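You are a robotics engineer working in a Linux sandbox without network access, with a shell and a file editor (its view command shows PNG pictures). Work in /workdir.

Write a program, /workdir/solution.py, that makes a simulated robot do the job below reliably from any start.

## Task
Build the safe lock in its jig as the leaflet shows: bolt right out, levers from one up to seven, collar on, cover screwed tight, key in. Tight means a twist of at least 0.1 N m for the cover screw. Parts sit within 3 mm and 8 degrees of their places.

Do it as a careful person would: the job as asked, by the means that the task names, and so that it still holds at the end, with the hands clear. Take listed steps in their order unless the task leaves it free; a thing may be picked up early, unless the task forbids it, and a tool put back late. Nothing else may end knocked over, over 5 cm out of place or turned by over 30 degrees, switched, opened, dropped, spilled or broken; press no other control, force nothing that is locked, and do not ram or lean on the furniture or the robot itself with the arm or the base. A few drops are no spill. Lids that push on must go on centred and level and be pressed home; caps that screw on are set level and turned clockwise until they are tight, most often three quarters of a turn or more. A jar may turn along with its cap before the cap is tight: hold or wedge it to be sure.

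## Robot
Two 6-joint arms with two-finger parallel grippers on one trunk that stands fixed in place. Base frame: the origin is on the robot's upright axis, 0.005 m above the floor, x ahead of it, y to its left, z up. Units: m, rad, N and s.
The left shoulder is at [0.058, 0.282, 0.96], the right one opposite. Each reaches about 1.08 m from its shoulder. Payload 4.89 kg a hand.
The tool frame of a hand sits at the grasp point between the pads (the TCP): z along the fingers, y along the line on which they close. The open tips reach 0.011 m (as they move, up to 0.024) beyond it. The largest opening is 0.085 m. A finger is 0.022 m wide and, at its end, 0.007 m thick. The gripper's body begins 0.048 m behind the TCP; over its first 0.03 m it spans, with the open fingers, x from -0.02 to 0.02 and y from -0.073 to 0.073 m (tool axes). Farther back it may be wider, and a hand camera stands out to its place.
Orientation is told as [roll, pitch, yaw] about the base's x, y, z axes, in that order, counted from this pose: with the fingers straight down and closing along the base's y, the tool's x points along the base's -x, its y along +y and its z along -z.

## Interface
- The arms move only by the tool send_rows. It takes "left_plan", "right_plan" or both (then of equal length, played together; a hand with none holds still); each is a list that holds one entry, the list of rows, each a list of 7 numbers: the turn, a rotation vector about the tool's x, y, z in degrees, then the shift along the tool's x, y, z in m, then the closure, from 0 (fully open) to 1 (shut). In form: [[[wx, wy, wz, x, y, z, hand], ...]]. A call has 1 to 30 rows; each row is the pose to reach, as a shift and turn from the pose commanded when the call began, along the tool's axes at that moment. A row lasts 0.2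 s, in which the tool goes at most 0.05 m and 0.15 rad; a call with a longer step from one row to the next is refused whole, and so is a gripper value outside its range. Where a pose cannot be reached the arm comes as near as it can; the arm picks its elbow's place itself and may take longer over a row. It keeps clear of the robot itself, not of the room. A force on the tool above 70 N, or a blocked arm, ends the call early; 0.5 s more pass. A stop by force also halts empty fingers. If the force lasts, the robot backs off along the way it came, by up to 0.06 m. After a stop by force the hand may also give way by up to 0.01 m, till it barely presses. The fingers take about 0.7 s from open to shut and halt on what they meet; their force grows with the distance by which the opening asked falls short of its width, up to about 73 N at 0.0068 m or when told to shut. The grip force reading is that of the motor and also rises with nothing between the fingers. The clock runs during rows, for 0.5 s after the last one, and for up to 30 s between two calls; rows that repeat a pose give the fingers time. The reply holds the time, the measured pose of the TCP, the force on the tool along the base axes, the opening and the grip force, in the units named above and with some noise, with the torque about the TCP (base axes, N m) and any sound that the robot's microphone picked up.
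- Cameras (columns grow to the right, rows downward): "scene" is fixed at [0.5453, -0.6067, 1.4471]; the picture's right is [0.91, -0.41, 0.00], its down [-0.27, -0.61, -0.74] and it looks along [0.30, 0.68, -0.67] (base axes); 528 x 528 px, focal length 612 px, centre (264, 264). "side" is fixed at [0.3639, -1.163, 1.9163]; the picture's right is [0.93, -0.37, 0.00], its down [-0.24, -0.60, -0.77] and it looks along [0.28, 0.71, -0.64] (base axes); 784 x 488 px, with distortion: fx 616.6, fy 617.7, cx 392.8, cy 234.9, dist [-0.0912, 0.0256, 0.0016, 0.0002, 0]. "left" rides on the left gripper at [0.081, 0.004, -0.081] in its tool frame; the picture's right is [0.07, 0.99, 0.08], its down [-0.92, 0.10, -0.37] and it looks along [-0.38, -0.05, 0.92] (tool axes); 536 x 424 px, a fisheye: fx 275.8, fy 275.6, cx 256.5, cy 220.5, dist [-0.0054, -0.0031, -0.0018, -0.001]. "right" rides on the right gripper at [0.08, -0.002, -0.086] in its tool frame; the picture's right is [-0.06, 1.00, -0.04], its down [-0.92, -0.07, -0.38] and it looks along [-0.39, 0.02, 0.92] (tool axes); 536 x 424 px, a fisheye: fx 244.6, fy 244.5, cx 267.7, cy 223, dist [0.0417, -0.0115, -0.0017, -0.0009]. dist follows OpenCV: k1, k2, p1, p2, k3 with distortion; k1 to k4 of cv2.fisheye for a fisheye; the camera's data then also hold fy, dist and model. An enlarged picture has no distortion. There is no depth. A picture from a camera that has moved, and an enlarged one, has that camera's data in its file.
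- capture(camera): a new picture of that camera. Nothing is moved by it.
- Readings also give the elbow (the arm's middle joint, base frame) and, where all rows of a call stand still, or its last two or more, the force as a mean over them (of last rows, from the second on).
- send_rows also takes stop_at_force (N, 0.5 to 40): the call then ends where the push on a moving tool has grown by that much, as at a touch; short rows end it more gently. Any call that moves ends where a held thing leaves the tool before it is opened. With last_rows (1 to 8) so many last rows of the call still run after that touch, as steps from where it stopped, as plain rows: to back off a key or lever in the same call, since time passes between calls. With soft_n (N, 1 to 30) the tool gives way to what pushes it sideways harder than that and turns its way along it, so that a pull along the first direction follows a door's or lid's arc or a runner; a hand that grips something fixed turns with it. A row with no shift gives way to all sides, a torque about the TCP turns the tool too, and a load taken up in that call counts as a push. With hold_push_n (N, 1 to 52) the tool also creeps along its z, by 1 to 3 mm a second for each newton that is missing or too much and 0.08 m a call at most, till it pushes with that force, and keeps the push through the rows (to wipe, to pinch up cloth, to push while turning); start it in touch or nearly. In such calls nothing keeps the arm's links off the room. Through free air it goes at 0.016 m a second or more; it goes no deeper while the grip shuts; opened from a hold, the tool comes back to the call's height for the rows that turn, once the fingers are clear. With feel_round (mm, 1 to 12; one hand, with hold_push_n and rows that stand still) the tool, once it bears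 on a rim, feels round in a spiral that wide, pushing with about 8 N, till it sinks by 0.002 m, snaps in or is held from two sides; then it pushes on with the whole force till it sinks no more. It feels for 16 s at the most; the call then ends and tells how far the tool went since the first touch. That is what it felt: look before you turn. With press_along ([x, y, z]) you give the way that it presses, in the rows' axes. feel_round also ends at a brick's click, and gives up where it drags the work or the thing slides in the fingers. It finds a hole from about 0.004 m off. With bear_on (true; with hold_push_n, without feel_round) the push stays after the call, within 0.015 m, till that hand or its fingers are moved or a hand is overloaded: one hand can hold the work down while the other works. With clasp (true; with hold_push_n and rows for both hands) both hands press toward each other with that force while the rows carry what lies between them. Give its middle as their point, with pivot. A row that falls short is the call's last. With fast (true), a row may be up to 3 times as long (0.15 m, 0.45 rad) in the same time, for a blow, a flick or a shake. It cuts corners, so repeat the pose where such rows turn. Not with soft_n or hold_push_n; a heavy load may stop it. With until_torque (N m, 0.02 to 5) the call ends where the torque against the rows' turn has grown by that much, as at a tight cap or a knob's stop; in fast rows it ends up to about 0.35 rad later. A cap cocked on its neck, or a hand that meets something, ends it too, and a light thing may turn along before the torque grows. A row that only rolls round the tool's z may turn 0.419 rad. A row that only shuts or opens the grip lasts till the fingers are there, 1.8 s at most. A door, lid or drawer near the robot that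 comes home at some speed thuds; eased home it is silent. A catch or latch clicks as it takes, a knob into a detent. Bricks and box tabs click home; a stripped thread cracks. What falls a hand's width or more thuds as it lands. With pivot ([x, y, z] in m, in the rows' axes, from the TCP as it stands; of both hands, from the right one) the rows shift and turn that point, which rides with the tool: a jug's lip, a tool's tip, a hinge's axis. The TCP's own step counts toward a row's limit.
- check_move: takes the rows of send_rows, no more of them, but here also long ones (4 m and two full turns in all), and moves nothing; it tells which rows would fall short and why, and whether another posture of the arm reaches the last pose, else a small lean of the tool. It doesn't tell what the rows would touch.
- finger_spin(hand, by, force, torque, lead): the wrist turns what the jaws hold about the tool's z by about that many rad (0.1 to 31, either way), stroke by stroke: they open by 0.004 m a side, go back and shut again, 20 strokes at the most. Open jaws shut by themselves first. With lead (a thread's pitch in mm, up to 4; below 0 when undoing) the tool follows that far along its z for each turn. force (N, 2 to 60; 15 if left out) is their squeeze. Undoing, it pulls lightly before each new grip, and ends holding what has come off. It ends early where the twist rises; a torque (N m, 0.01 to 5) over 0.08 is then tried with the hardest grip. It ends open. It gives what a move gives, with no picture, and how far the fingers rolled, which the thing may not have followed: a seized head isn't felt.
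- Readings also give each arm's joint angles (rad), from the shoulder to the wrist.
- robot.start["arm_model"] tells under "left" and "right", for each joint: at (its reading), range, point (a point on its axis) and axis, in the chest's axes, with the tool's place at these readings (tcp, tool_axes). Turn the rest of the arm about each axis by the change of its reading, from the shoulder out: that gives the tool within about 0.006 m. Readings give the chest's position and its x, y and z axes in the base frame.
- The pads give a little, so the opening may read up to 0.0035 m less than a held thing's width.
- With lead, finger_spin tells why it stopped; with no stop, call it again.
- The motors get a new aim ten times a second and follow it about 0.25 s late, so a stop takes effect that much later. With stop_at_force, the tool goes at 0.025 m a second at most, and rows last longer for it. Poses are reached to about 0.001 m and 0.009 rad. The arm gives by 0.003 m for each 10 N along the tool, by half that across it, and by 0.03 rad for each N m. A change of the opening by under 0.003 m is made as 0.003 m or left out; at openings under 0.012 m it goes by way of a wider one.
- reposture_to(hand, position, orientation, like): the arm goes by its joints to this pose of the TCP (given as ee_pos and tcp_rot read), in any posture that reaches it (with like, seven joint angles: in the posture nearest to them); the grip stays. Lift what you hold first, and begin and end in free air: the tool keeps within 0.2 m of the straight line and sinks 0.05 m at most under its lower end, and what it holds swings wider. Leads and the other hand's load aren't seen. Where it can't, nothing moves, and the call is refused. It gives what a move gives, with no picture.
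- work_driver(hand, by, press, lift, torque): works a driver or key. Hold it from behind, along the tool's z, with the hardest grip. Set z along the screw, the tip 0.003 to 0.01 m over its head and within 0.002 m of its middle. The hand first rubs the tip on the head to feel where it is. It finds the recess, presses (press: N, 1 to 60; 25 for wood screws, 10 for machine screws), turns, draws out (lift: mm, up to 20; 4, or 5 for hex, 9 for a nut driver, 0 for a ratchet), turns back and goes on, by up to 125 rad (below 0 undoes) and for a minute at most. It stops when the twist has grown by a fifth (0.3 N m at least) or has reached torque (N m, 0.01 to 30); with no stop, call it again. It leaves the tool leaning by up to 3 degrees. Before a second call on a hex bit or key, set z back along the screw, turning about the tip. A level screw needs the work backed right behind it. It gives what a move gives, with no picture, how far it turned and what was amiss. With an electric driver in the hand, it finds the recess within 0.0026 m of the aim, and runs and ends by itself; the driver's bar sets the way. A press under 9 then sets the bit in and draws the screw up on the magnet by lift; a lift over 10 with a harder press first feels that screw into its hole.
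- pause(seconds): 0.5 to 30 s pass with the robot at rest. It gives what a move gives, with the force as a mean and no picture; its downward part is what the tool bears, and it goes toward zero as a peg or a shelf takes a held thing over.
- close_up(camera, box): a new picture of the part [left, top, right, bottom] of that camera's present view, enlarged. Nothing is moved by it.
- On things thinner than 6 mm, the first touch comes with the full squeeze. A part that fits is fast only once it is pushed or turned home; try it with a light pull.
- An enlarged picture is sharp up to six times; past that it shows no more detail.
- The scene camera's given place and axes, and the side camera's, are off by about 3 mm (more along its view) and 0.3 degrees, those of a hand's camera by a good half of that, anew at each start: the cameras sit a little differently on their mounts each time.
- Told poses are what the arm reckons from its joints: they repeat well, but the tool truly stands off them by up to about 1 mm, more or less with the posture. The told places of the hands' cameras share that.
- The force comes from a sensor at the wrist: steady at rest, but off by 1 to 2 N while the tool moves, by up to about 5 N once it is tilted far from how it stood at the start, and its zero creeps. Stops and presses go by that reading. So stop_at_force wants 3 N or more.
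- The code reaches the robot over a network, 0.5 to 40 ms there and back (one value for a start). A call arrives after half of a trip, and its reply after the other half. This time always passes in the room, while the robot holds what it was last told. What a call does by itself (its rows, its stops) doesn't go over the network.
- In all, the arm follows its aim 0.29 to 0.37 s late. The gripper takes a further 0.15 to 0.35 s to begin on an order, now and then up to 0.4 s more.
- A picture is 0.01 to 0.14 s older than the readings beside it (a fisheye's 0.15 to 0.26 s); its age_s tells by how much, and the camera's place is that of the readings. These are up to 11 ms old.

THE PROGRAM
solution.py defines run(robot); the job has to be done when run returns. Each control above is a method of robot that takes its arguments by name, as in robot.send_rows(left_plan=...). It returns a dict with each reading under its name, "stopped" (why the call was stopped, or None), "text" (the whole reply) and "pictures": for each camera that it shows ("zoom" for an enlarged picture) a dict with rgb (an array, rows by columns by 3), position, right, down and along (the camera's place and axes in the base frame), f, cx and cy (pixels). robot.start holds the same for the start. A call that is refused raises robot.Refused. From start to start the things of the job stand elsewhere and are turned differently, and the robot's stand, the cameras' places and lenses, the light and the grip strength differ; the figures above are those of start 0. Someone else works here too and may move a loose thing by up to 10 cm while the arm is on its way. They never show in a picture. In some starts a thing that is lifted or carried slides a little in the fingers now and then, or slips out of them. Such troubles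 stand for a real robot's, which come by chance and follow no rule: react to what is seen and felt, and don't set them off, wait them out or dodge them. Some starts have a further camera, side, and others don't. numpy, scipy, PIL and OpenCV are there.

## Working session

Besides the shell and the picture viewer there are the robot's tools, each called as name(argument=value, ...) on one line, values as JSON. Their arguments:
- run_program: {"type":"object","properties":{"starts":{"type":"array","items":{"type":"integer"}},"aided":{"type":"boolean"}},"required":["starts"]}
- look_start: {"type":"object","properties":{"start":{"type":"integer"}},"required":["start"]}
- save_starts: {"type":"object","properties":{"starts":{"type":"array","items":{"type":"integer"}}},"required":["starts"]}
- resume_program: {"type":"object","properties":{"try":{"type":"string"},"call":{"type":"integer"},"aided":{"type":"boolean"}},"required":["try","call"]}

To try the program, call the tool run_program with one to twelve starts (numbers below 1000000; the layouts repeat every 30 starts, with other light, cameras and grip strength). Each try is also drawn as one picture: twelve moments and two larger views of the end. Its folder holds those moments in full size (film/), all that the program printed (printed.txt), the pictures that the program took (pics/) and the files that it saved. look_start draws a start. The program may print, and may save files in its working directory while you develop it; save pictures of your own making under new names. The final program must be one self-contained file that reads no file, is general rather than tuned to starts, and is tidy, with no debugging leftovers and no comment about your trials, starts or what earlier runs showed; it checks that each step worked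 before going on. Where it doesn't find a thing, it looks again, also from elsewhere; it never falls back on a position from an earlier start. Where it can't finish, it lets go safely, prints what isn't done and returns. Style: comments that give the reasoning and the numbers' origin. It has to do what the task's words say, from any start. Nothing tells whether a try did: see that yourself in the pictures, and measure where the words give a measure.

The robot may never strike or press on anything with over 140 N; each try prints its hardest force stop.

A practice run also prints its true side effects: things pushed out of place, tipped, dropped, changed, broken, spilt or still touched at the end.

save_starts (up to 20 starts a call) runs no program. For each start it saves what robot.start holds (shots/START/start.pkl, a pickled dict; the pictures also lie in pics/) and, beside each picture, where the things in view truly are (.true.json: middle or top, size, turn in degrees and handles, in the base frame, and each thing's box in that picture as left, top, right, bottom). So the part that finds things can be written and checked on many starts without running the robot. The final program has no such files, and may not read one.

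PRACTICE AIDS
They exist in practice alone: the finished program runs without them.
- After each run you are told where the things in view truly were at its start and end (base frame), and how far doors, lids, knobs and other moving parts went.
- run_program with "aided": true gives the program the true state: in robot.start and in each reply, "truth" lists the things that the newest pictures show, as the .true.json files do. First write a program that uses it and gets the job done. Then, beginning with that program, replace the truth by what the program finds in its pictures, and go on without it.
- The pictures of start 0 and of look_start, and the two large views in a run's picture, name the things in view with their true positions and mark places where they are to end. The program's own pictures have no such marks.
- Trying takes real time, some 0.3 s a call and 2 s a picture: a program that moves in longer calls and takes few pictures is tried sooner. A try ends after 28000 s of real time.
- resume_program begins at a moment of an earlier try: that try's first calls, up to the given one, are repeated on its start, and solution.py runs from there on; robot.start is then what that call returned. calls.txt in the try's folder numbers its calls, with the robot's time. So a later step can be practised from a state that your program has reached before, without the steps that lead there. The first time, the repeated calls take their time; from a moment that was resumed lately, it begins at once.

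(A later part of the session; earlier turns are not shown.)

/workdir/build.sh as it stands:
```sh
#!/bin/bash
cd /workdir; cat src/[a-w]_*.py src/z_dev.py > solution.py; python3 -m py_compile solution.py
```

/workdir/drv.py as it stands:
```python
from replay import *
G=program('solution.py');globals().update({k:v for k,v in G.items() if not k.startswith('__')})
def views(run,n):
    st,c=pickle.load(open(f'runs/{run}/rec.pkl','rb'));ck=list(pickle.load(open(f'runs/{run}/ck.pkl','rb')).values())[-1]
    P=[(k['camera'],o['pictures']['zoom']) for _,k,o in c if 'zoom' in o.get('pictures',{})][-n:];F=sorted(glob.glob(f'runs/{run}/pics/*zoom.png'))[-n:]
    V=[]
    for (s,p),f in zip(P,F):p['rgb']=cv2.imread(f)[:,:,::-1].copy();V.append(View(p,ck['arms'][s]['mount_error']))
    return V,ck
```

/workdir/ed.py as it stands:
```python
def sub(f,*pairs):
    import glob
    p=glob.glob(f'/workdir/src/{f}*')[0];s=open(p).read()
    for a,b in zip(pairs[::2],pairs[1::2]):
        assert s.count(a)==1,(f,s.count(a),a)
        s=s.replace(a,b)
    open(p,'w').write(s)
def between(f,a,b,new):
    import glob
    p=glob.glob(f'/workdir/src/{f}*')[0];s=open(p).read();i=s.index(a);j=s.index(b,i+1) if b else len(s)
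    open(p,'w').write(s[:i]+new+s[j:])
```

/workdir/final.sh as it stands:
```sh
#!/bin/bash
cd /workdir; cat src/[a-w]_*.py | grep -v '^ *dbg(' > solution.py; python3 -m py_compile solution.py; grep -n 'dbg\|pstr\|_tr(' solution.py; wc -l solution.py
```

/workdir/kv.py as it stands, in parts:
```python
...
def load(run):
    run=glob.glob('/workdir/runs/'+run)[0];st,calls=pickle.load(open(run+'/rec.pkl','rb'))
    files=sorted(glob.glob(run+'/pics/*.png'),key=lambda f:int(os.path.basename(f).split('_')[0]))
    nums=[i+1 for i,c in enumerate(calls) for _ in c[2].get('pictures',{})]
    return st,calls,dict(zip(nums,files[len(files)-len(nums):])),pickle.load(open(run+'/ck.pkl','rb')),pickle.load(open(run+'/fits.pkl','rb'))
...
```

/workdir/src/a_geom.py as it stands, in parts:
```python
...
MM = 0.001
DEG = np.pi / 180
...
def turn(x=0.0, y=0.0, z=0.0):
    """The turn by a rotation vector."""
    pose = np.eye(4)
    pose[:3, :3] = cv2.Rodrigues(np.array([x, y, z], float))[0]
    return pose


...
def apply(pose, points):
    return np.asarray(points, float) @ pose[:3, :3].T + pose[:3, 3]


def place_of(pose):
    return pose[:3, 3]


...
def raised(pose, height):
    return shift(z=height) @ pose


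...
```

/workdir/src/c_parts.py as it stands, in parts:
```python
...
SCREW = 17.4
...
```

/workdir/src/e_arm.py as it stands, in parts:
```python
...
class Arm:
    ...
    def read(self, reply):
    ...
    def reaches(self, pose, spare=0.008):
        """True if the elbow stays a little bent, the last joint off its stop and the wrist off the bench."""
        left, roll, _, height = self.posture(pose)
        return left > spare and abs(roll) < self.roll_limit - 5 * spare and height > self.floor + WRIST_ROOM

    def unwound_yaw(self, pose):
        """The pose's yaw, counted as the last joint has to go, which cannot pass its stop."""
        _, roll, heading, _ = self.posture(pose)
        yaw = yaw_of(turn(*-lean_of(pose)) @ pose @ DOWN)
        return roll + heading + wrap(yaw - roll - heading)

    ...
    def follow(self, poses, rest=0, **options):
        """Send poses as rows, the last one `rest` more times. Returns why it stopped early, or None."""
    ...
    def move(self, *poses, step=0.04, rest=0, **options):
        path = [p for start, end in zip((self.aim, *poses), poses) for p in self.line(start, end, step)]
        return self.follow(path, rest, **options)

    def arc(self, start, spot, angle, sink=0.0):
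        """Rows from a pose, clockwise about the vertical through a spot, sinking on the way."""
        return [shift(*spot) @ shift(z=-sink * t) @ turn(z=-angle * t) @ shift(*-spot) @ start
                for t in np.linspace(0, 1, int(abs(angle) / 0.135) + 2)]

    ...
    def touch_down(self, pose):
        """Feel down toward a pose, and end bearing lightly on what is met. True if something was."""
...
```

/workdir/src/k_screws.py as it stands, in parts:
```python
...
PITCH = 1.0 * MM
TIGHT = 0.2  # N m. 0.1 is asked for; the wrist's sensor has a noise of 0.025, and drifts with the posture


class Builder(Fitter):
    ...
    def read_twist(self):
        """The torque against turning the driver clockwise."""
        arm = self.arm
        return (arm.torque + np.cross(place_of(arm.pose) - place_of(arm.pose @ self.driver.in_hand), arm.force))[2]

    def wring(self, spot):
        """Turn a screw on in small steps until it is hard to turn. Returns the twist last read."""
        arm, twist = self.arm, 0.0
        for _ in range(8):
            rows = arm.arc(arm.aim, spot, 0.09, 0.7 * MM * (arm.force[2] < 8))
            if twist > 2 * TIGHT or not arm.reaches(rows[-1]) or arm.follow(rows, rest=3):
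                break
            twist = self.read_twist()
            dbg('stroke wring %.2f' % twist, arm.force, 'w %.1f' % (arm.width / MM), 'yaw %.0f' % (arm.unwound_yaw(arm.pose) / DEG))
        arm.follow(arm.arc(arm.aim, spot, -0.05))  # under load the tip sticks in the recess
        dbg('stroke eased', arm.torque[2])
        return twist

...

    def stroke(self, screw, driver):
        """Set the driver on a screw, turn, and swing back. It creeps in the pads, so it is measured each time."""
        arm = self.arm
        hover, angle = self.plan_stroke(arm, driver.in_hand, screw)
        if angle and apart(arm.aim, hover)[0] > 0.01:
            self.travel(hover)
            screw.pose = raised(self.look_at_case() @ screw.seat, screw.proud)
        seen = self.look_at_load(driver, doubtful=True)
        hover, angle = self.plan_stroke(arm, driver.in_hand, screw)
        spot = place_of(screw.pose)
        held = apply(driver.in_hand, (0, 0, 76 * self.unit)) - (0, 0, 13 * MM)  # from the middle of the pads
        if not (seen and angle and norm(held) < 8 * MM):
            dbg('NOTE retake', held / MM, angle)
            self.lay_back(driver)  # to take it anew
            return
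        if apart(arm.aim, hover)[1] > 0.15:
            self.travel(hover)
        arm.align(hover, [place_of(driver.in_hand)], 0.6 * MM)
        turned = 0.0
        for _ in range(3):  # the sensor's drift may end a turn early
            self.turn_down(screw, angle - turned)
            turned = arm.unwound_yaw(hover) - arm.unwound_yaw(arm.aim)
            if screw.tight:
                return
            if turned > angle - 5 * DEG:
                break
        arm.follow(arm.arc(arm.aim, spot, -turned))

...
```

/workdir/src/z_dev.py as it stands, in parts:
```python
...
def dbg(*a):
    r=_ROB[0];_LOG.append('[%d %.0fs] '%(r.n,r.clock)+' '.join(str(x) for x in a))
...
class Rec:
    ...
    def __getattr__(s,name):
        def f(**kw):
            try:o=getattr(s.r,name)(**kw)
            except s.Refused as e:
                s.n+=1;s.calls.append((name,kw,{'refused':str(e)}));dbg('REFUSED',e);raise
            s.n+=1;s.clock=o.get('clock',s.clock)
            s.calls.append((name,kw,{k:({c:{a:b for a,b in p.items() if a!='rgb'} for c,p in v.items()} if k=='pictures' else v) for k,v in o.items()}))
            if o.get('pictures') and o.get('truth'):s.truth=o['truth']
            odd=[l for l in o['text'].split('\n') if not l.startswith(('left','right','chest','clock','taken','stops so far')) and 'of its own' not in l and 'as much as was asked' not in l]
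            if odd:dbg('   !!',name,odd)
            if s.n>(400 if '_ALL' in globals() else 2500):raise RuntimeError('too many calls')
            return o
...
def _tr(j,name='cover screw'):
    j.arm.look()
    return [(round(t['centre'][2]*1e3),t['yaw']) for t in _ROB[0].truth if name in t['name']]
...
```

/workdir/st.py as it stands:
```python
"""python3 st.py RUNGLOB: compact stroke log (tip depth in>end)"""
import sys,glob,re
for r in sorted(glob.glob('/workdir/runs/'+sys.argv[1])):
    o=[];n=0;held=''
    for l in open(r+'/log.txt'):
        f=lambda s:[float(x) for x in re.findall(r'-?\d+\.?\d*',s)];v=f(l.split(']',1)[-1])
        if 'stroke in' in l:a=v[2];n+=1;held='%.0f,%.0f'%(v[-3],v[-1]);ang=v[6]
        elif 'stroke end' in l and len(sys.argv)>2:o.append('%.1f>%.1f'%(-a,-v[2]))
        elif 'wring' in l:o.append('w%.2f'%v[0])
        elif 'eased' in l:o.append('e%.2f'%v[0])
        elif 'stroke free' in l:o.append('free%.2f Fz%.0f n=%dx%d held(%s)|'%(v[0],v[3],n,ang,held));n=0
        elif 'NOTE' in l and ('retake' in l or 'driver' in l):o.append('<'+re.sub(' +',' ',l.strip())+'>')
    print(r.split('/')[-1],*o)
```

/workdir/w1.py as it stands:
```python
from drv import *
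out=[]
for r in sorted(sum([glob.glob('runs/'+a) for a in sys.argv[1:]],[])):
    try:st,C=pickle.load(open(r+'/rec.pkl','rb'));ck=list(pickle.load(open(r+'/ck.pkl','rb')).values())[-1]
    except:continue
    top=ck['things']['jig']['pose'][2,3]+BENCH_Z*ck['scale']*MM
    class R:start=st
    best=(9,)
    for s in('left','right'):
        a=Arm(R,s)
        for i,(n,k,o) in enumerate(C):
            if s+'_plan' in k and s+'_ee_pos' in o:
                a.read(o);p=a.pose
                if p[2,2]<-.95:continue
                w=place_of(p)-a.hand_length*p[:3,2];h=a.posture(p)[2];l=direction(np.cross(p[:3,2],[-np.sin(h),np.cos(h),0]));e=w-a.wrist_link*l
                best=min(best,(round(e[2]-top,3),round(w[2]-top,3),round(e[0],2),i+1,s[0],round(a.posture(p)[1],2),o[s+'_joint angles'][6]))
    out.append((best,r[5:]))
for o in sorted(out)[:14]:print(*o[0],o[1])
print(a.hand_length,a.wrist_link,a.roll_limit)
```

run_program(starts=[151,152,154,155,157,160,161,162,163,165,167,168], aided=true)

```text
start 151: the program ran to its end; ended at 1031 s after 501 calls; force stops 0; side effects: none; picture: runs/044_start151/film.png
truly, at the start (base frame, m): red marked lever middle [0.861, 0.138, 0.754], turned -95.0 degrees; white marked lever middle [0.804, 0.142, 0.754], turned -97.0 degrees; green marked lever middle [0.874, 0.225, 0.754], turned -96.0 degrees; yellow marked lever middle [0.761, 0.239, 0.754], turned -99.0 degrees; blue marked lever middle [0.924, 0.201, 0.753], turned -99.0 degrees; orange marked lever middle [0.813, 0.232, 0.754], turned -97.0 degrees; black marked lever middle [0.758, 0.141, 0.754], turned -85.0 degrees; lever collar middle [0.921, 0.137, 0.755], turned -95.0 degrees; lock bolt middle [0.641, -0.224, 0.746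], turned -103.0 degrees; lock cover middle [0.752, -0.251, 0.742], turned 79.0 degrees; safe key middle [0.916, -0.231, 0.784], turned -95.0 degrees; cover screw middle [0.908, -0.274, 0.762], turned -95.0 degrees; cover screw middle [0.904, -0.316, 0.762], turned -95.0 degrees; stubby screwdriver middle [0.83, -0.375, 0.751], turned 25.0 degrees
truly, at the end (base frame, m): red marked lever middle [0.858, -0.044, 0.754], turned -95.0 degrees; white marked lever middle [0.856, -0.043, 0.756], turned -95.0 degrees; green marked lever middle [0.859, -0.044, 0.759], turned -95.0 degrees; yellow marked lever middle [0.857, -0.044, 0.761], turned -95.0 degrees; blue marked lever middle [0.859, -0.044, 0.763], turned -95.0 degrees; orange marked lever middle [0.857, -0.044, 0.766], turned -95.0 degrees; black marked lever middle [0.858, -0.044, 0.768], turned -95.0 degrees; lever collar middle [0.861, -0.019, 0.771], turned -163.0 degrees; lock bolt middle [0.857, -0.07, 0.762], turned -95.0 degrees; lock cover middle [0.851, -0.053, 0.782], turned -95.0 degrees; safe key middle [0.831, -0.051, 0.793], turned -95.0 degrees; cover screw middle [0.826, -0.003, 0.773], turned -22.0 degrees; cover screw middle [0.876, -0.103, 0.773], turned -81.0 degrees; stubby screwdriver middle [0.829, -0.372, 0.751], turned 25.0 degrees
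The lock is built.

start 152: the program ran to its end; ended at 1574 s after 924 calls; force stops 0; side effects: none; picture: runs/044_start152/film.png
truly, at the start (base frame, m): red marked lever middle [0.774, 0.35, 0.751], turned -98.0 degrees; white marked lever middle [0.819, 0.433, 0.751], turned -85.0 degrees; green marked lever middle [0.765, 0.424, 0.751], turned -91.0 degrees; yellow marked lever middle [0.715, 0.416, 0.751], turned -80.0 degrees; blue marked lever middle [0.878, 0.438, 0.751], turned -86.0 degrees; orange marked lever middle [0.823, 0.334, 0.751], turned -82.0 degrees; black marked lever middle [0.718, 0.324, 0.751], turned -85.0 degrees; lever collar middle [0.886, 0.338, 0.752], turned -85.0 degrees; lock bolt middle [0.725, -0.045, 0.744], turned -68.0 degrees; lock cover middle [0.847, -0.086, 0.739], turned 96.0 degrees; safe key middle [0.941, -0.026, 0.782], turned -85.0 degrees; cover screw middle [0.941, -0.069, 0.76], turned -85.0 degrees; cover screw middle [0.944, -0.112, 0.76], turned -85.0 degrees
truly, at the end (base frame, m): red marked lever middle [0.854, 0.15, 0.752], turned -85.0 degrees; white marked lever middle [0.853, 0.149, 0.754], turned -85.0 degrees; green marked lever middle [0.855, 0.15, 0.756], turned -85.0 degrees; yellow marked lever middle [0.854, 0.149, 0.759], turned -85.0 degrees; blue marked lever middle [0.855, 0.149, 0.761], turned -85.0 degrees; orange marked lever middle [0.853, 0.149, 0.763], turned -85.0 degrees; black marked lever middle [0.854, 0.149, 0.766], turned -85.0 degrees; lever collar middle [0.853, 0.175, 0.769], turned 132.0 degrees; lock bolt middle [0.857, 0.124, 0.759], turned -85.0 degrees; lock cover middle [0.848, 0.139, 0.78], turned -85.0 degrees; safe key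 middle [0.829, 0.137, 0.791], turned -85.0 degrees; cover screw middle [0.815, 0.185, 0.771], turned 109.0 degrees; cover screw middle [0.882, 0.094, 0.771], turned 99.0 degrees; stubby screwdriver middle [0.83, -0.252, 0.748], turned -9.0 degrees
The lock is built.

start 154: the program ran to its end; ended at 1113 s after 526 calls; force stops 0; side effects: none; picture: runs/044_start154/film.png
truly, at the start (base frame, m): red marked lever middle [0.911, 0.206, 0.767], turned -94.0 degrees; white marked lever middle [0.792, 0.204, 0.767], turned -104.0 degrees; green marked lever middle [0.738, 0.125, 0.767], turned 88.0 degrees; yellow marked lever middle [0.794, 0.13, 0.767], turned 80.0 degrees; blue marked lever middle [0.747, 0.201, 0.767], turned 89.0 degrees; orange marked lever middle [0.852, 0.214, 0.767], turned -94.0 degrees; black marked lever middle [0.845, 0.127, 0.767], turned 95.0 degrees; lever collar middle [0.904, 0.11, 0.768], turned -94.0 degrees; lock bolt middle [0.615, -0.221, 0.759], turned 88.0 degrees; lock cover middle [0.751, -0.273, 0.755], turned 53.0 degrees; safe key middle [0.901, -0.258, 0.797], turned -94.0 degrees; cover screw middle [0.895, -0.301, 0.775], turned -94.0 degrees; cover screw middle [0.892, -0.344, 0.775], turned -94.0 degrees; stubby screwdriver middle [0.903, -0.424, 0.763], turned -10.0 degrees
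truly, at the end (base frame, m): red marked lever middle [0.842, -0.072, 0.767], turned -94.0 degrees; white marked lever middle [0.841, -0.071, 0.769], turned -94.0 degrees; green marked lever middle [0.844, -0.072, 0.772], turned -94.0 degrees; yellow marked lever middle [0.842, -0.072, 0.774], turned -93.0 degrees; blue marked lever middle [0.843, -0.071, 0.776], turned -93.0 degrees; orange marked lever middle [0.842, -0.071, 0.779], turned -94.0 degrees; black marked lever middle [0.843, -0.072, 0.781], turned -94.0 degrees; lever collar middle [0.845, -0.047, 0.784], turned -179.0 degrees; lock bolt middle [0.842, -0.097, 0.775], turned -94.0 degrees; lock cover middle [0.836, -0.08, 0.795], turned -94.0 degrees; safe key middle [0.817, -0.08, 0.807], turned -94.0 degrees; cover screw middle [0.81, -0.031, 0.786], turned 120.0 degrees; cover screw middle [0.862, -0.131, 0.786], turned 78.0 degrees; stubby screwdriver middle [0.903, -0.426, 0.763], turned -15.0 degrees
The lock is built.

start 155: the program ran to its end; ended at 1310 s after 681 calls; force stops 0; side effects: none; picture: runs/044_start155/film.png
truly, at the start (base frame, m): red marked lever middle [0.869, 0.086, 0.754], turned -74.0 degrees; white marked lever middle [0.924, 0.174, 0.754], turned -100.0 degrees; green marked lever middle [0.917, 0.095, 0.754], turned -86.0 degrees; yellow marked lever middle [0.817, 0.196, 0.754], turned -95.0 degrees; blue marked lever middle [0.817, 0.113, 0.754], turned -102.0 degrees; orange marked lever middle [0.872, 0.191, 0.754], turned -95.0 degrees; black marked lever middle [0.978, 0.161, 0.754], turned -107.0 degrees; lever collar middle [0.977, 0.08, 0.754], turned -95.0 degrees; lock bolt middle [0.718, -0.306, 0.746], turned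 -133.0 degrees; lock cover middle [0.865, -0.319, 0.742], turned 74.0 degrees; safe key middle [0.967, -0.288, 0.783], turned -95.0 degrees; cover screw middle [0.959, -0.33, 0.762], turned -95.0 degrees; cover screw middle [0.955, -0.372, 0.762], turned -95.0 degrees
truly, at the end (base frame, m): red marked lever middle [0.913, -0.1, 0.754], turned -93.0 degrees; white marked lever middle [0.911, -0.099, 0.756], turned -96.0 degrees; green marked lever middle [0.912, -0.1, 0.758], turned -96.0 degrees; yellow marked lever middle [0.911, -0.1, 0.761], turned -95.0 degrees; blue marked lever middle [0.913, -0.101, 0.763], turned -96.0 degrees; orange marked lever middle [0.911, -0.1, 0.765], turned -96.0 degrees; black marked lever middle [0.912, -0.101, 0.768], turned -96.0 degrees; lever collar middle [0.915, -0.076, 0.771], turned -88.0 degrees; lock bolt middle [0.911, -0.126, 0.761], turned -95.0 degrees; lock cover middle [0.904, -0.109, 0.781], turned -95.0 degrees; safe key middle [0.886, -0.108, 0.793], turned -95.0 degrees; cover screw middle [0.88, -0.059, 0.772], turned -104.0 degrees; cover screw middle [0.929, -0.159, 0.772], turned -43.0 degrees; stubby screwdriver middle [0.914, -0.511, 0.75], turned -79.0 degrees
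The lock is built.

start 157: the program ran to its end; ended at 1371 s after 724 calls; force stops 0; side effects: none; picture: runs/044_start157/film.png
truly, at the start (base frame, m): red marked lever middle [0.928, 0.28, 0.75], turned -92.0 degrees; white marked lever middle [0.873, 0.293, 0.75], turned -96.0 degrees; green marked lever middle [0.761, 0.229, 0.75], turned 76.0 degrees; yellow marked lever middle [0.762, 0.31, 0.75], turned -95.0 degrees; blue marked lever middle [0.817, 0.293, 0.75], turned -91.0 degrees; orange marked lever middle [0.804, 0.208, 0.75], turned -85.0 degrees; black marked lever middle [0.867, 0.215, 0.75], turned 82.0 degrees; lever collar middle [0.923, 0.196, 0.751], turned -95.0 degrees; lock bolt middle [0.687, -0.078, 0.743], turned -134.0 degrees; lock cover middle [0.834, -0.164, 0.738], turned -99.0 degrees; safe key middle [0.917, -0.171, 0.781], turned -95.0 degrees; cover screw middle [0.909, -0.215, 0.759], turned -95.0 degrees; cover screw middle [0.905, -0.259, 0.759], turned -95.0 degrees; stubby screwdriver middle [0.804, -0.355, 0.747], turned -25.0 degrees
truly, at the end (base frame, m): red marked lever middle [0.859, 0.015, 0.75], turned -95.0 degrees; white marked lever middle [0.858, 0.016, 0.753], turned -95.0 degrees; green marked lever middle [0.86, 0.015, 0.755], turned -95.0 degrees; yellow marked lever middle [0.859, 0.015, 0.757], turned -94.0 degrees; blue marked lever middle [0.86, 0.015, 0.76], turned -94.0 degrees; orange marked lever middle [0.859, 0.015, 0.762], turned -94.0 degrees; black marked lever middle [0.86, 0.015, 0.765], turned -95.0 degrees; lever collar middle [0.863, 0.04, 0.768], turned -40.0 degrees; lock bolt middle [0.859, -0.012, 0.758], turned -95.0 degrees; lock cover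 middle [0.852, 0.006, 0.779], turned -95.0 degrees; safe key middle [0.832, 0.008, 0.791], turned -95.0 degrees; cover screw middle [0.827, 0.057, 0.77], turned 177.0 degrees; cover screw middle [0.878, -0.046, 0.77], turned 108.0 degrees; stubby screwdriver middle [0.803, -0.353, 0.747], turned -25.0 degrees
The lock is built.

start 160: the program ran to its end; ended at 1352 s after 727 calls; force stops 0; side effects: none; picture: runs/044_start160/film.png
truly, at the start (base frame, m): red marked lever middle [0.808, 0.224, 0.764], turned -90.0 degrees; white marked lever middle [0.864, 0.217, 0.764], turned 89.0 degrees; green marked lever middle [0.762, 0.317, 0.764], turned -96.0 degrees; yellow marked lever middle [0.814, 0.299, 0.764], turned 78.0 degrees; blue marked lever middle [0.871, 0.294, 0.764], turned 74.0 degrees; orange marked lever middle [0.931, 0.295, 0.764], turned 90.0 degrees; black marked lever middle [0.752, 0.229, 0.764], turned -95.0 degrees; lever collar middle [0.92, 0.199, 0.764], turned -96.0 degrees; lock bolt middle [0.653, -0.219, 0.757], turned 103.0 degrees; lock cover middle [0.776, -0.2, 0.752], turned -101.0 degrees; safe key middle [0.904, -0.166, 0.796], turned -96.0 degrees; cover screw middle [0.896, -0.21, 0.773], turned -96.0 degrees; cover screw middle [0.891, -0.255, 0.773], turned -96.0 degrees; stubby screwdriver middle [0.883, -0.371, 0.761], turned 28.0 degrees
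truly, at the end (base frame, m): red marked lever middle [0.853, 0.021, 0.765], turned -96.0 degrees; white marked lever middle [0.851, 0.021, 0.767], turned -96.0 degrees; green marked lever middle [0.854, 0.021, 0.77], turned -96.0 degrees; yellow marked lever middle [0.852, 0.021, 0.772], turned -96.0 degrees; blue marked lever middle [0.854, 0.02, 0.775], turned -96.0 degrees; orange marked lever middle [0.852, 0.021, 0.777], turned -96.0 degrees; black marked lever middle [0.853, 0.021, 0.78], turned -96.0 degrees; lever collar middle [0.856, 0.046, 0.783], turned 62.0 degrees; lock bolt middle [0.851, -0.006, 0.772], turned -96.0 degrees; lock cover middle [0.845, 0.011, 0.794], turned -96.0 degrees; safe key middle [0.825, 0.014, 0.806], turned -96.0 degrees; cover screw middle [0.821, 0.064, 0.784], turned -92.0 degrees; cover screw middle [0.87, -0.041, 0.784], turned -145.0 degrees; stubby screwdriver middle [0.882, -0.369, 0.761], turned 29.0 degrees
The lock is built.

start 161: the program ran to its end; ended at 1256 s after 689 calls; force stops 0; side effects: none; picture: runs/044_start161/film.png
truly, at the start (base frame, m): red marked lever middle [0.743, 0.246, 0.76], turned -95.0 degrees; white marked lever middle [0.791, 0.361, 0.76], turned -84.0 degrees; green marked lever middle [0.805, 0.276, 0.76], turned -72.0 degrees; yellow marked lever middle [0.687, 0.35, 0.76], turned -83.0 degrees; blue marked lever middle [0.849, 0.367, 0.76], turned -84.0 degrees; orange marked lever middle [0.736, 0.355, 0.76], turned -84.0 degrees; black marked lever middle [0.692, 0.25, 0.76], turned -84.0 degrees; lever collar middle [0.861, 0.267, 0.761], turned -84.0 degrees; lock bolt middle [0.671, -0.234, 0.752], turned -85.0 degrees; lock cover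 middle [0.789, -0.163, 0.748], turned -90.0 degrees; safe key middle [0.925, -0.096, 0.789], turned -84.0 degrees; cover screw middle [0.925, -0.138, 0.768], turned -84.0 degrees; cover screw middle [0.929, -0.18, 0.768], turned -84.0 degrees; stubby screwdriver middle [0.887, -0.3, 0.756], turned 68.0 degrees
truly, at the end (base frame, m): red marked lever middle [0.832, 0.078, 0.76], turned -84.0 degrees; white marked lever middle [0.831, 0.077, 0.762], turned -84.0 degrees; green marked lever middle [0.833, 0.077, 0.764], turned -84.0 degrees; yellow marked lever middle [0.832, 0.078, 0.767], turned -84.0 degrees; blue marked lever middle [0.834, 0.078, 0.769], turned -83.0 degrees; orange marked lever middle [0.831, 0.078, 0.771], turned -84.0 degrees; black marked lever middle [0.833, 0.078, 0.774], turned -84.0 degrees; lever collar middle [0.831, 0.102, 0.777], turned -153.0 degrees; lock bolt middle [0.836, 0.053, 0.767], turned -84.0 degrees; lock cover middle [0.827, 0.067, 0.787], turned -84.0 degrees; safe key middle [0.807, 0.065, 0.798], turned -83.0 degrees; cover screw middle [0.794, 0.111, 0.778], turned 129.0 degrees; cover screw middle [0.86, 0.024, 0.778], turned 19.0 degrees; stubby screwdriver middle [0.883, -0.305, 0.756], turned 68.0 degrees
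The lock is built.

start 162: the program ran to its end; ended at 1016 s after 490 calls; force stops 0; side effects: none; picture: runs/044_start162/film.png
truly, at the start (base frame, m): red marked lever middle [0.853, 0.28, 0.761], turned -96.0 degrees; white marked lever middle [0.849, 0.199, 0.761], turned -105.0 degrees; green marked lever middle [0.795, 0.283, 0.761], turned 93.0 degrees; yellow marked lever middle [0.9, 0.288, 0.761], turned 98.0 degrees; blue marked lever middle [0.737, 0.286, 0.761], turned 87.0 degrees; orange marked lever middle [0.737, 0.196, 0.761], turned 87.0 degrees; black marked lever middle [0.793, 0.185, 0.761], turned -96.0 degrees; lever collar middle [0.9, 0.181, 0.762], turned -92.0 degrees; lock bolt middle [0.641, -0.307, 0.753], turned 59.0 degrees; lock cover middle [0.776, -0.28, 0.749], turned -180.0 degrees; safe key middle [0.913, -0.186, 0.792], turned -92.0 degrees; cover screw middle [0.906, -0.23, 0.77], turned -92.0 degrees; cover screw middle [0.905, -0.274, 0.77], turned -92.0 degrees
truly, at the end (base frame, m): red marked lever middle [0.846, -0.003, 0.761], turned -92.0 degrees; white marked lever middle [0.844, -0.003, 0.763], turned -92.0 degrees; green marked lever middle [0.847, -0.003, 0.766], turned -92.0 degrees; yellow marked lever middle [0.845, -0.003, 0.768], turned -92.0 degrees; blue marked lever middle [0.846, -0.002, 0.771], turned -92.0 degrees; orange marked lever middle [0.845, -0.002, 0.773], turned -92.0 degrees; black marked lever middle [0.846, -0.003, 0.776], turned -92.0 degrees; lever collar middle [0.848, 0.023, 0.779], turned 112.0 degrees; lock bolt middle [0.846, -0.029, 0.769], turned -92.0 degrees; lock cover middle [0.839, -0.012, 0.79], turned -92.0 degrees; safe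 key middle [0.817, -0.011, 0.802], turned -92.0 degrees; cover screw middle [0.811, 0.037, 0.78], turned 48.0 degrees; cover screw middle [0.867, -0.062, 0.78], turned 9.0 degrees; stubby screwdriver middle [0.875, -0.426, 0.758], turned 60.0 degrees
The lock is built.

start 163: the program ran to its end; ended at 1917 s after 1110 calls; force stops 0; side effects: none; picture: runs/044_start163/film.png
truly, at the start (base frame, m): red marked lever middle [0.826, 0.12, 0.767], turned -91.0 degrees; white marked lever middle [0.89, 0.218, 0.767], turned -92.0 degrees; green marked lever middle [0.828, 0.209, 0.767], turned -96.0 degrees; yellow marked lever middle [0.776, 0.219, 0.767], turned -92.0 degrees; blue marked lever middle [0.886, 0.134, 0.767], turned 84.0 degrees; orange marked lever middle [0.938, 0.201, 0.767], turned 81.0 degrees; black marked lever middle [0.77, 0.143, 0.767], turned -93.0 degrees; lever collar middle [0.94, 0.118, 0.768], turned -91.0 degrees; lock bolt middle [0.733, -0.133, 0.76], turned -102.0 degrees; lock cover middle [0.838, -0.27, 0.755], turned -73.0 degrees; safe key middle [0.956, -0.248, 0.799], turned -91.0 degrees; cover screw middle [0.952, -0.292, 0.777], turned -91.0 degrees; cover screw middle [0.951, -0.337, 0.777], turned -91.0 degrees
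truly, at the end (base frame, m): red marked lever middle [0.888, -0.066, 0.768], turned -90.0 degrees; white marked lever middle [0.887, -0.066, 0.77], turned -90.0 degrees; green marked lever middle [0.89, -0.066, 0.773], turned -91.0 degrees; yellow marked lever middle [0.887, -0.066, 0.775], turned -92.0 degrees; blue marked lever middle [0.889, -0.065, 0.778], turned -91.0 degrees; orange marked lever middle [0.888, -0.065, 0.78], turned -91.0 degrees; black marked lever middle [0.889, -0.065, 0.783], turned -91.0 degrees; lever collar middle [0.89, -0.04, 0.786], turned -79.0 degrees; lock bolt middle [0.889, -0.093, 0.776], turned -91.0 degrees; lock cover middle [0.882, -0.076, 0.797], turned -91.0 degrees; safe key middle [0.86, -0.076, 0.809], turned -91.0 degrees; cover screw middle [0.853, -0.025, 0.788], turned 1.0 degrees; cover screw middle [0.911, -0.126, 0.788], turned -14.0 degrees; stubby screwdriver middle [0.916, -0.388, 0.764], turned -6.0 degrees
The lock is built.

start 165: the program ran to its end; ended at 1222 s after 626 calls; force stops 0; side effects: none; picture: runs/044_start165/film.png
truly, at the start (base frame, m): red marked lever middle [0.762, 0.154, 0.768], turned -86.0 degrees; white marked lever middle [0.75, 0.246, 0.768], turned -96.0 degrees; green marked lever middle [0.809, 0.258, 0.768], turned -86.0 degrees; yellow marked lever middle [0.714, 0.157, 0.768], turned 80.0 degrees; blue marked lever middle [0.81, 0.177, 0.768], turned -75.0 degrees; orange marked lever middle [0.863, 0.258, 0.768], turned -66.0 degrees; black marked lever middle [0.698, 0.273, 0.768], turned 95.0 degrees; lever collar middle [0.875, 0.163, 0.769], turned -86.0 degrees; lock bolt middle [0.693, -0.427, 0.76], turned 50.0 degrees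; lock cover middle [0.734, -0.239, 0.756], turned -104.0 degrees; safe key middle [0.927, -0.202, 0.797], turned -86.0 degrees; cover screw middle [0.927, -0.245, 0.776], turned -86.0 degrees; cover screw middle [0.93, -0.287, 0.776], turned -86.0 degrees; stubby screwdriver middle [0.888, -0.405, 0.764], turned -11.0 degrees
truly, at the end (base frame, m): red marked lever middle [0.841, -0.026, 0.768], turned -86.0 degrees; white marked lever middle [0.839, -0.026, 0.77], turned -86.0 degrees; green marked lever middle [0.843, -0.025, 0.772], turned -86.0 degrees; yellow marked lever middle [0.84, -0.026, 0.775], turned -86.0 degrees; blue marked lever middle [0.842, -0.026, 0.777], turned -86.0 degrees; orange marked lever middle [0.84, -0.026, 0.779], turned -85.0 degrees; black marked lever middle [0.842, -0.026, 0.782], turned -85.0 degrees; lever collar middle [0.84, -0.002, 0.785], turned -34.0 degrees; lock bolt middle [0.845, -0.051, 0.775], turned -86.0 degrees; lock cover middle [0.836, -0.036, 0.795], turned -86.0 degrees; safe key middle [0.816, -0.037, 0.807], turned -85.0 degrees; cover screw middle [0.804, 0.009, 0.786], turned 142.0 degrees; cover screw middle [0.868, -0.081, 0.786], turned 114.0 degrees; stubby screwdriver middle [0.888, -0.403, 0.764], turned -10.0 degrees
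The lock is built.

start 167: the program ran to its end; ended at 1117 s after 532 calls; force stops 0; side effects: none; picture: runs/044_start167/film.png
truly, at the start (base frame, m): red marked lever middle [0.736, 0.164, 0.75], turned 94.0 degrees; white marked lever middle [0.844, 0.244, 0.75], turned -90.0 degrees; green marked lever middle [0.845, 0.14, 0.75], turned -95.0 degrees; yellow marked lever middle [0.738, 0.246, 0.75], turned -88.0 degrees; blue marked lever middle [0.901, 0.238, 0.75], turned -90.0 degrees; orange marked lever middle [0.79, 0.237, 0.75], turned -93.0 degrees; black marked lever middle [0.794, 0.158, 0.75], turned 84.0 degrees; lever collar middle [0.903, 0.144, 0.751], turned -90.0 degrees; lock bolt middle [0.674, -0.325, 0.743], turned 62.0 degrees; lock cover middle [0.824, -0.285, 0.738], turned 22.0 degrees; safe key middle [0.928, -0.221, 0.782], turned -90.0 degrees; cover screw middle [0.925, -0.266, 0.76], turned -90.0 degrees; cover screw middle [0.925, -0.311, 0.76], turned -90.0 degrees; stubby screwdriver middle [0.899, -0.419, 0.747], turned -20.0 degrees
truly, at the end (base frame, m): red marked lever middle [0.856, -0.041, 0.751], turned -90.0 degrees; white marked lever middle [0.855, -0.041, 0.753], turned -90.0 degrees; green marked lever middle [0.858, -0.041, 0.756], turned -90.0 degrees; yellow marked lever middle [0.856, -0.041, 0.758], turned -90.0 degrees; blue marked lever middle [0.857, -0.041, 0.761], turned -90.0 degrees; orange marked lever middle [0.855, -0.041, 0.763], turned -90.0 degrees; black marked lever middle [0.857, -0.041, 0.766], turned -90.0 degrees; lever collar middle [0.858, -0.015, 0.769], turned -30.0 degrees; lock bolt middle [0.857, -0.068, 0.759], turned -90.0 degrees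; lock cover middle [0.85, -0.05, 0.78], turned -90.0 degrees; safe key middle [0.827, -0.05, 0.792], turned -90.0 degrees; cover screw middle [0.819, -0.001, 0.771], turned 95.0 degrees; cover screw middle [0.88, -0.101, 0.771], turned 61.0 degrees; stubby screwdriver middle [0.901, -0.415, 0.747], turned -21.0 degrees
The lock is built.

start 168: the program ran to its end; ended at 1498 s after 838 calls; force stops 0; side effects: none; picture: runs/044_start168/film.png
truly, at the start (base frame, m): red marked lever middle [0.766, 0.274, 0.767], turned -95.0 degrees; white marked lever middle [0.82, 0.37, 0.767], turned -97.0 degrees; green marked lever middle [0.712, 0.266, 0.767], turned -67.0 degrees; yellow marked lever middle [0.768, 0.371, 0.767], turned -89.0 degrees; blue marked lever middle [0.713, 0.367, 0.767], turned -88.0 degrees; orange marked lever middle [0.828, 0.271, 0.767], turned 91.0 degrees; black marked lever middle [0.882, 0.364, 0.767], turned 87.0 degrees; lever collar middle [0.884, 0.272, 0.768], turned -89.0 degrees; lock bolt middle [0.649, -0.212, 0.76], turned 102.0 degrees; lock cover middle [0.765, -0.123, 0.755], turned -103.0 degrees; safe key middle [0.914, -0.094, 0.798], turned -89.0 degrees; cover screw middle [0.91, -0.138, 0.776], turned -89.0 degrees; cover screw middle [0.91, -0.182, 0.776], turned -89.0 degrees
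truly, at the end (base frame, m): red marked lever middle [0.838, 0.086, 0.768], turned -90.0 degrees; white marked lever middle [0.837, 0.086, 0.77], turned -90.0 degrees; green marked lever middle [0.84, 0.086, 0.772], turned -89.0 degrees; yellow marked lever middle [0.838, 0.086, 0.775], turned -89.0 degrees; blue marked lever middle [0.84, 0.086, 0.777], turned -89.0 degrees; orange marked lever middle [0.838, 0.086, 0.78], turned -90.0 degrees; black marked lever middle [0.839, 0.086, 0.782], turned -89.0 degrees; lever collar middle [0.839, 0.112, 0.785], turned -29.0 degrees; lock bolt middle [0.84, 0.061, 0.776], turned -89.0 degrees; lock cover middle [0.833, 0.076, 0.796], turned -89.0 degrees; safe key middle [0.811, 0.076, 0.808], turned -89.0 degrees; cover screw middle [0.802, 0.125, 0.787], turned 143.0 degrees; cover screw middle [0.863, 0.027, 0.787], turned 89.0 degrees
The lock is built.
```

```bash
cd /workdir; python3 st.py '044_*' | cut -c1-420; python3 sv.py '044_*' | grep -v END | cut -c1-190; python3 w1.py '044_*' | head -4
```

```text
044_start151 w0.29 w0.52 e0.02 free0.00 Fz-1 n=14x190 held(-2,4)| w0.35 w0.48 e0.02 free-0.04 Fz-2 n=14x190 held(-0,4)|
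044_start152 w0.20 w0.26 e0.21 free0.21 Fz-2 n=1x100 held(-2,4)| w0.24 w0.26 e0.24 free0.22 Fz-2 n=3x100 held(-2,5)| w0.26 w0.30 e0.23 free0.24 Fz-2 n=1x100 held(-2,5)| w0.21 w0.18 w0.20 w0.24 w0.26 w0.29 w0.28 w0.29 e0.21 free0.26 Fz-2 n=5x100 held(-3,5)| w0.31 w0.29 e0.24 free0.25 Fz-2 n=1x100 held(-2,5)| w0.25 e0.21 free0.20 Fz-2 n=1x100 held(-2,5)| w0.24 w0.24 w0.27 w0.25 w0.31 e0.20 free0.28 Fz-2 n=1x100 held(-2
044_start154 w0.47 e0.04 free0.02 Fz-0 n=15x190 held(-2,4)| w0.27 w0.22 w0.41 e-0.12 free-0.16 Fz-1 n=15x190 held(-2,4)|
044_start155 w0.35 w0.36 w0.48 e0.07 free0.09 Fz-0 n=23x100 held(-2,5)| w0.07 w0.44 e-0.02 free-0.01 Fz0 n=24x100 held(-1,5)|
044_start157 w0.28 w0.37 w0.45 e-0.05 free-0.11 Fz-0 n=29x100 held(-0,3)| w0.19 w0.35 w0.37 w0.38 w0.61 e-0.08 free-0.10 Fz0 n=29x100 held(0,4)|
044_start160 w0.22 w0.34 w0.38 w0.44 e0.12 free0.06 Fz-4 n=28x100 held(-1,3)| w0.38 w0.35 w0.48 e0.03 free0.03 Fz-4 n=28x100 held(-0,4)|
044_start161 w0.46 e0.02 free-0.03 Fz-1 n=27x100 held(-1,5)| w0.39 w0.57 e0.04 free0.03 Fz-0 n=27x100 held(-2,0)| <[670 1216s] NOTE astray driver True 16.2s err [ 1. 1.1 -2.6] yaw -3/68 tilt 82/0>
044_start162 w0.41 e-0.02 free-0.00 Fz-1 n=13x190 held(-1,4)| e0.01 w-0.04 w0.41 e-0.03 free-0.04 Fz-1 n=14x190 held(1,3)|
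044_start163 w0.11 w0.13 w0.17 w0.22 w0.23 w0.28 w0.31 w0.35 e0.24 free0.27 Fz1 n=1x100 held(-3,3)| w0.16 w0.20 w0.23 w0.25 w0.27 w0.33 w0.38 w0.41 e0.34 free0.33 Fz-0 n=1x100 held(-3,3)| w0.12 w0.21 w0.23 w0.28 w0.25 w0.27 w0.33 w0.35 e0.30 free0.31 Fz-0 n=1x100 held(-3,3)| w0.06 w0.11 w0.15 w0.21 w0.24 w0.25 w0.30 w0.33 e0.25 free0.21 Fz0 n=1x100 held(-3,3)| w0.09 w0.12 w0.19 w0.22 w0.25 w0.28 w0.29 w0.33 e0.28 fre
044_start165 w0.21 w0.24 w0.39 w0.49 e-0.16 free-0.15 Fz-1 n=15x190 held(-0,4)| w0.23 w0.30 w0.38 w0.37 w0.47 e-0.07 free-0.15 Fz-1 n=29x100 held(1,4)|
044_start167 w0.15 w0.14 w0.18 w0.15 w0.15 w0.17 w0.15 w0.15 e0.08 free0.04 Fz-2 n=11x190 held(-1,2)| w0.10 w0.16 w0.12 w0.16 w0.29 w0.35 w0.38 w0.42 e0.12 free0.14 Fz-3 n=3x190 held(-1,3)| w0.44 e0.06 free-0.00 Fz-3 n=13x190 held(-0,3)|
044_start168 w0.21 w0.21 w0.25 w0.27 w0.27 w0.33 w0.25 w0.30 e0.25 free0.27 Fz0 n=20x100 held(-2,5)| w0.36 w0.43 e0.02 free0.05 Fz-1 n=6x100 held(-1,5)| w0.22 w0.25 w0.28 w0.29 w0.36 w0.36 w0.35 w0.32 e0.29 free0.33 Fz0 n=3x100 held(-1,6)| w0.32 w0.27 w0.31 w0.21 w0.28 w0.32 w0.34 w0.32 e0.28 free0.36 Fz-0 n=1x100 held(-1,6)| w0.25 w0.23 w0.26 w0.29 w0.29 w0.28 w0.34 w0.32 e0.27 free0.31 Fz0 n=1x100 held(-1,5)| w0.19
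## 044_start151
## 044_start152
## 044_start154
## 044_start155
closely#23=.18 b1355,51 e.88 FOUND@77(0mm t1/0) at_load#33=.37 
 196 set-down b1152 e.93 FOUND@221(1mm t2/0) gripr6 OK 
## 044_start157
## 044_start160
## 044_start161
closely#223=.32 b152,48 e.83 FOUND@670(2mm t82/0) 
## 044_start162
## 044_start163
 158 set-down b1007 e.93 FOUND@183(1mm t1/0) gripr8 OK at_load#79=.49 at_load#171=.39 at_load#180=.32 
 823 retake-[-7.97 gripr1 gripr0 OK 
## 044_start165
 611 missed-seat OK 
## 044_start167
 62 SLIP: b608,380,294 e.91 FOUND@83(0mm t0/0) gripr-1 OK 
## 044_start168
0.097 0.175 0.54 251 r 2.96 -2.957 044_start152
0.101 0.176 0.53 254 r 2.8 -2.803 044_start157
0.101 0.176 0.61 262 r -2.8 2.8 044_start168
0.105 0.175 0.55 264 r -2.63 2.627 044_start151
```

```bash
cd /workdir && cat > tf.py <<'E'
import sys,glob,re
for r in sorted(sum([glob.glob('runs/'+a) for a in sys.argv[1:]],[])):
    o=[];w=[];e=0
    for l in open(r+'/log.txt'):
        v=[float(x) for x in re.findall(r'-?\d+\.?\d*',l.split(']',1)[-1])]
        if 'stroke in' in l:w=[]
        if 'wring' in l:w.append(v[0])
        if 'stroke end' in l:z=v[2]
        if 'stroke free' in l:o.append('%d%s'%(100*(w[-1]-v[0]),'*' if z<11.9 else ''))
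    if len(o)>2:print(r[5:],*o)
E
python3 tf.py '04[24]_*'; for r in 152 163 168; do python3 st.py 044_start$r | tr '|' '\n' | awk '{w=0;for(i=1;i<=NF;i++){if($i~/^w/)w=substr($i,2);if($i~/^free/)f=substr($i,5)}; if(w-f>0.13)print}' ; done;  python3 st.py 042_start121 | tr '|' '\n' | awk '{w=0;for(i=1;i<=NF;i++){if($i~/^w/)w=substr($i,2);if($i~/^free/)f=substr($i,5)}; if(w-f>0.17)print}'; grep "stroke free" runs/042_start121/log.txt | tail -32 | cut -c1-90 | awk 'NR>28'; python3 - <<'E'
import pickle
st,C=pickle.load(open('/workdir/runs/044_start168/rec.pkl','rb'))
c=[c for c in C if 'right_mean force' in c[2]][-3]
print(c[2]['text'])
E
```

```text
042_start121 9 17 2 9 13 14 -4* 12* 12* 1* -2* 15* 14* 4* 8* 2* 3* 14* 13* 14* 12* 9* 7* 38* 12 17 2 0 4 9 23 21 4 6* 19* 10* 2* -1* 12* 15* 15* 16* 9* 16* 5* 7* 10* 3* 22*
044_start152 5 4* 6* 2* 3* 4* 2* 2* 1* 3* -3* 4* 4* 7* 3* 23* 2 0 2 6* 1* 0* 3* 4* 8* 0* 3* 8* 3* 4* 9* -1* 4* -2* 3* 3* 5* 22*
044_start163 7 7 3 12 3 5 7 2 3 7 4* 3* 4* 7* 3* 6* 7* 6* 3* 3* 2* 33* 7 7 2 3 6 0 4 7 3 7 3 3* 3* 3* 3* 7* 12* 6* 3* 10* 4* 22*
044_start167 10* 27* 44*
044_start168 2* 38* -1 -3 1 3 -7 8 1* 8* 6* 7* -1* 2* 2* 2* 7* 3* 24*
 w0.28 w0.39 w0.44 e0.21 free0.21 Fz-1 n=1x100 held(-2,6)
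 w0.20 w0.31 w0.36 w0.38 w0.46 e0.19 free0.24 Fz-3 n=1x100 held(-2,5)
 w0.17 w0.20 w0.37 w0.46 e0.14 free0.13 Fz0 n=1x100 held(-2,3)
 w0.14 w0.17 w0.29 w0.33 w0.44 e0.20 free0.22 Fz0 n=1x100 held(-6,1)
 w0.36 w0.43 e0.02 free0.05 Fz-1 n=6x100 held(-1,5)
 w0.33 w0.41 e0.17 free0.16 Fz0 n=1x100 held(0,6)
 w0.34 w0.47 e0.20 free0.09 Fz-1 n=1x100 held(-2,4)
 w0.11 w0.14 w0.08 w0.23 w0.32 w0.28 w0.37 w0.47 e0.35 free0.24 Fz-2 n=1x100 held(-2,6)
 w0.20 w0.16 w0.19 w0.23 w0.22 w0.27 w0.44 e0.22 free0.23 Fz-2 n=1x100 held(-2,5)
 w0.16 w0.23 w0.39 w0.43 e0.24 free0.24 Fz-2 n=1x100 held(-2,5)
 w0.23 w0.20 w0.30 w0.35 w0.44 e0.32 free0.22 Fz-1 n=1x100 held(-2,7)
[1110 1866s] stroke free 0.40 [-1.52 -2.33 -1.62] [(773, -35.0), (774, 36.0)]
[1128 1897s] stroke free 0.38 [-1.71 -2.17 -1.74] [(773, -35.0), (774, -54.0)]
[1142 1922s] stroke free 0.37 [-2.18 -2.   -1.52] [(773, -35.0), (774, -134.0)]
[1157 1948s] stroke free 0.22 [-1.08 -1.32 -1.33] [(773, -35.0), (773, 142.0)]
clock: 1474.8
left_ee_pos: [0.5495, 0.4992, 0.9987]
left_tcp_rot: [0.0, 0.0, -0.002]
left_contact_force: [0.3, -0.2, -1.0]
left_mean force: [-0.03, -0.25, -0.75]
left_torque: [0.03, 0.05, 0.0]
left_gripper_width: 0.0852
left_grip_force: 0.1
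left_joint angles: [-0.435, 0.03, 0.0, 1.916, 1.948, 1.571, -0.436]
left_elbow: [0.075, 0.4191, 1.3851]
right_ee_pos: [0.8088, 0.0764, 0.8973]
right_tcp_rot: [-0.001, -0.138, 0.01]
right_contact_force: [0.4, -0.7, 0.5]
right_mean force: [0.4, -0.9, 0.09]
right_torque: [0.1, 0.04, 0.03]
right_gripper_width: 0.004
right_grip_force: 89.6
right_joint angles: [0.452, 1.065, 0.0, 0.613, 1.801, 1.632, 0.438]
right_elbow: [0.391, -0.2511, 1.1658]
right joints allow a turn about the tool's z of: [2.618, -3.491]
chest position: [-0.0001, 0.0001, 0.9601]
chest axes: [[1.0, 0.0, 0.0], [0.0, 1.0, 0.0], [0.0, 0.0, 1.0]]
```

```bash
cd /workdir && cp -r src old/src_044 && python3 - <<'E'
from ed import *
sub('k_','''TIGHT = 0.2  # N m. 0.1 is asked for; the wrist's sensor has a noise of 0.025, and drifts with the posture
''','''TIGHT = 0.3  # N m. 0.1 is asked for; the rest covers the noise of the wrist's sensor and its drift with the posture
''')
between('k_','    def wring(self, spot):','    def stroke(self, screw, driver):','''    def ease(self, spot):
        """Turn back into the play of the recess. Under load the tip sticks in it."""
        self.arm.follow(self.arm.arc(self.arm.aim, spot, -0.05), rest=3)
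        dbg('stroke eased %.2f' % self.read_twist())

    def wring(self, spot):
        """Turn a screw on in small steps until it is hard to turn. Returns the twist last read."""
        arm = self.arm
        twist = idle = self.read_twist()
        for _ in range(8):
            rows = arm.arc(arm.aim, spot, 0.09, 0.7 * MM * (arm.force[2] < 8))
            if twist - idle > 1.3 * TIGHT or not arm.reaches(rows[-1]) or arm.follow(rows, rest=3):
                break
            twist = self.read_twist()
            dbg('stroke wring %.2f' % twist, arm.force, 'w %.1f' % (arm.width / MM), 'yaw %.0f' % (arm.unwound_yaw(arm.pose) / DEG))
        self.ease(spot)
        return twist

    def turn_down(self, screw, angle):
        """From just over a screw: set the driver on, turn it by an angle or until it is tight, and lift it off."""
        arm, tip, spot = self.arm, self.driver.in_hand, place_of(screw.pose)
        hover, twist = arm.aim, None
        arm.touch_down(raised(hover, -0.017))
        dbg('stroke in', (place_of(arm.pose @ tip) - spot) / MM, arm.force, '%.0f' % (angle / DEG), 'held', (apply(tip, (0, 0, 76 * self.unit)) - (0, 0, 13 * MM)) / MM)
        # 2 mm more make the push 6 N, and let the tip drop as it finds the recess.
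        rows = arm.arc(raised(arm.aim, -2 * MM), spot, angle, PITCH * angle / (2 * np.pi))
        if arm.follow(rows, until_torque=1.1 * TIGHT):
            self.ease(spot)
            # The tip sits 3 mm deep in the head. Once it is below the top of a head that is home, the head is within 3 mm.
            if (arm.pose @ tip)[2, 3] < spot[2] + SCREW * self.unit - screw.proud:
                twist = self.wring(spot)
        dbg('stroke end', (place_of(arm.pose @ tip) - spot) / MM, arm.force, 'T%.2f' % arm.torque[2], 'yaw %.0f' % (arm.unwound_yaw(arm.pose) / DEG))
        arm.move(raised(arm.aim, (hover - arm.aim)[2, 3]), step=0.004, rest=1 if twist is None else 3)
        if twist is not None:
            screw.tight = twist - self.read_twist() > TIGHT
            dbg('stroke free %.2f' % self.read_twist(), arm.force, _tr(self))

''')
E
./build.sh; python3 resume.py 044_start163:'after screw 2' 044_start152:'after screw 2' 044_start157:'after screw 2' 044_start168:'after screw 2'
```

```text
044_start163 call 288 497.4
044_start152 call 243 376.1
044_start157 call 246 415.4
044_start168 call 254 407.0
```

```bash
cd /workdir && (timeout 570 python3 resume.py 042_start121:315 > /tmp/a.txt 2>&1 & timeout 570 python3 resume.py 042_start131:731 > /tmp/b.txt 2>&1; wait); tail -n 2 /tmp/a.txt /tmp/b.txt
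```

```text
==> /tmp/a.txt <==
End('snapshot')
042_start121 call 315 515.4

==> /tmp/b.txt <==
End('snapshot')
042_start131 call 731 1555.9
```

```bash
cd /workdir && sed -i "s/if s.n>(400 if/if s.n>(950 if/" src/z_dev.py && python3 resume.py 044_start163:'after screw 2' 044_start152:'after screw 2' 044_start157:'after screw 2' 044_start168:'after screw 2' 042_start121:315 042_start131:731
```

```text
044_start163 call 288 497.4
044_start152 call 243 376.1
044_start157 call 246 415.4
044_start168 call 254 407.0
042_start121 call 315 515.4
042_start131 call 731 1555.9
```

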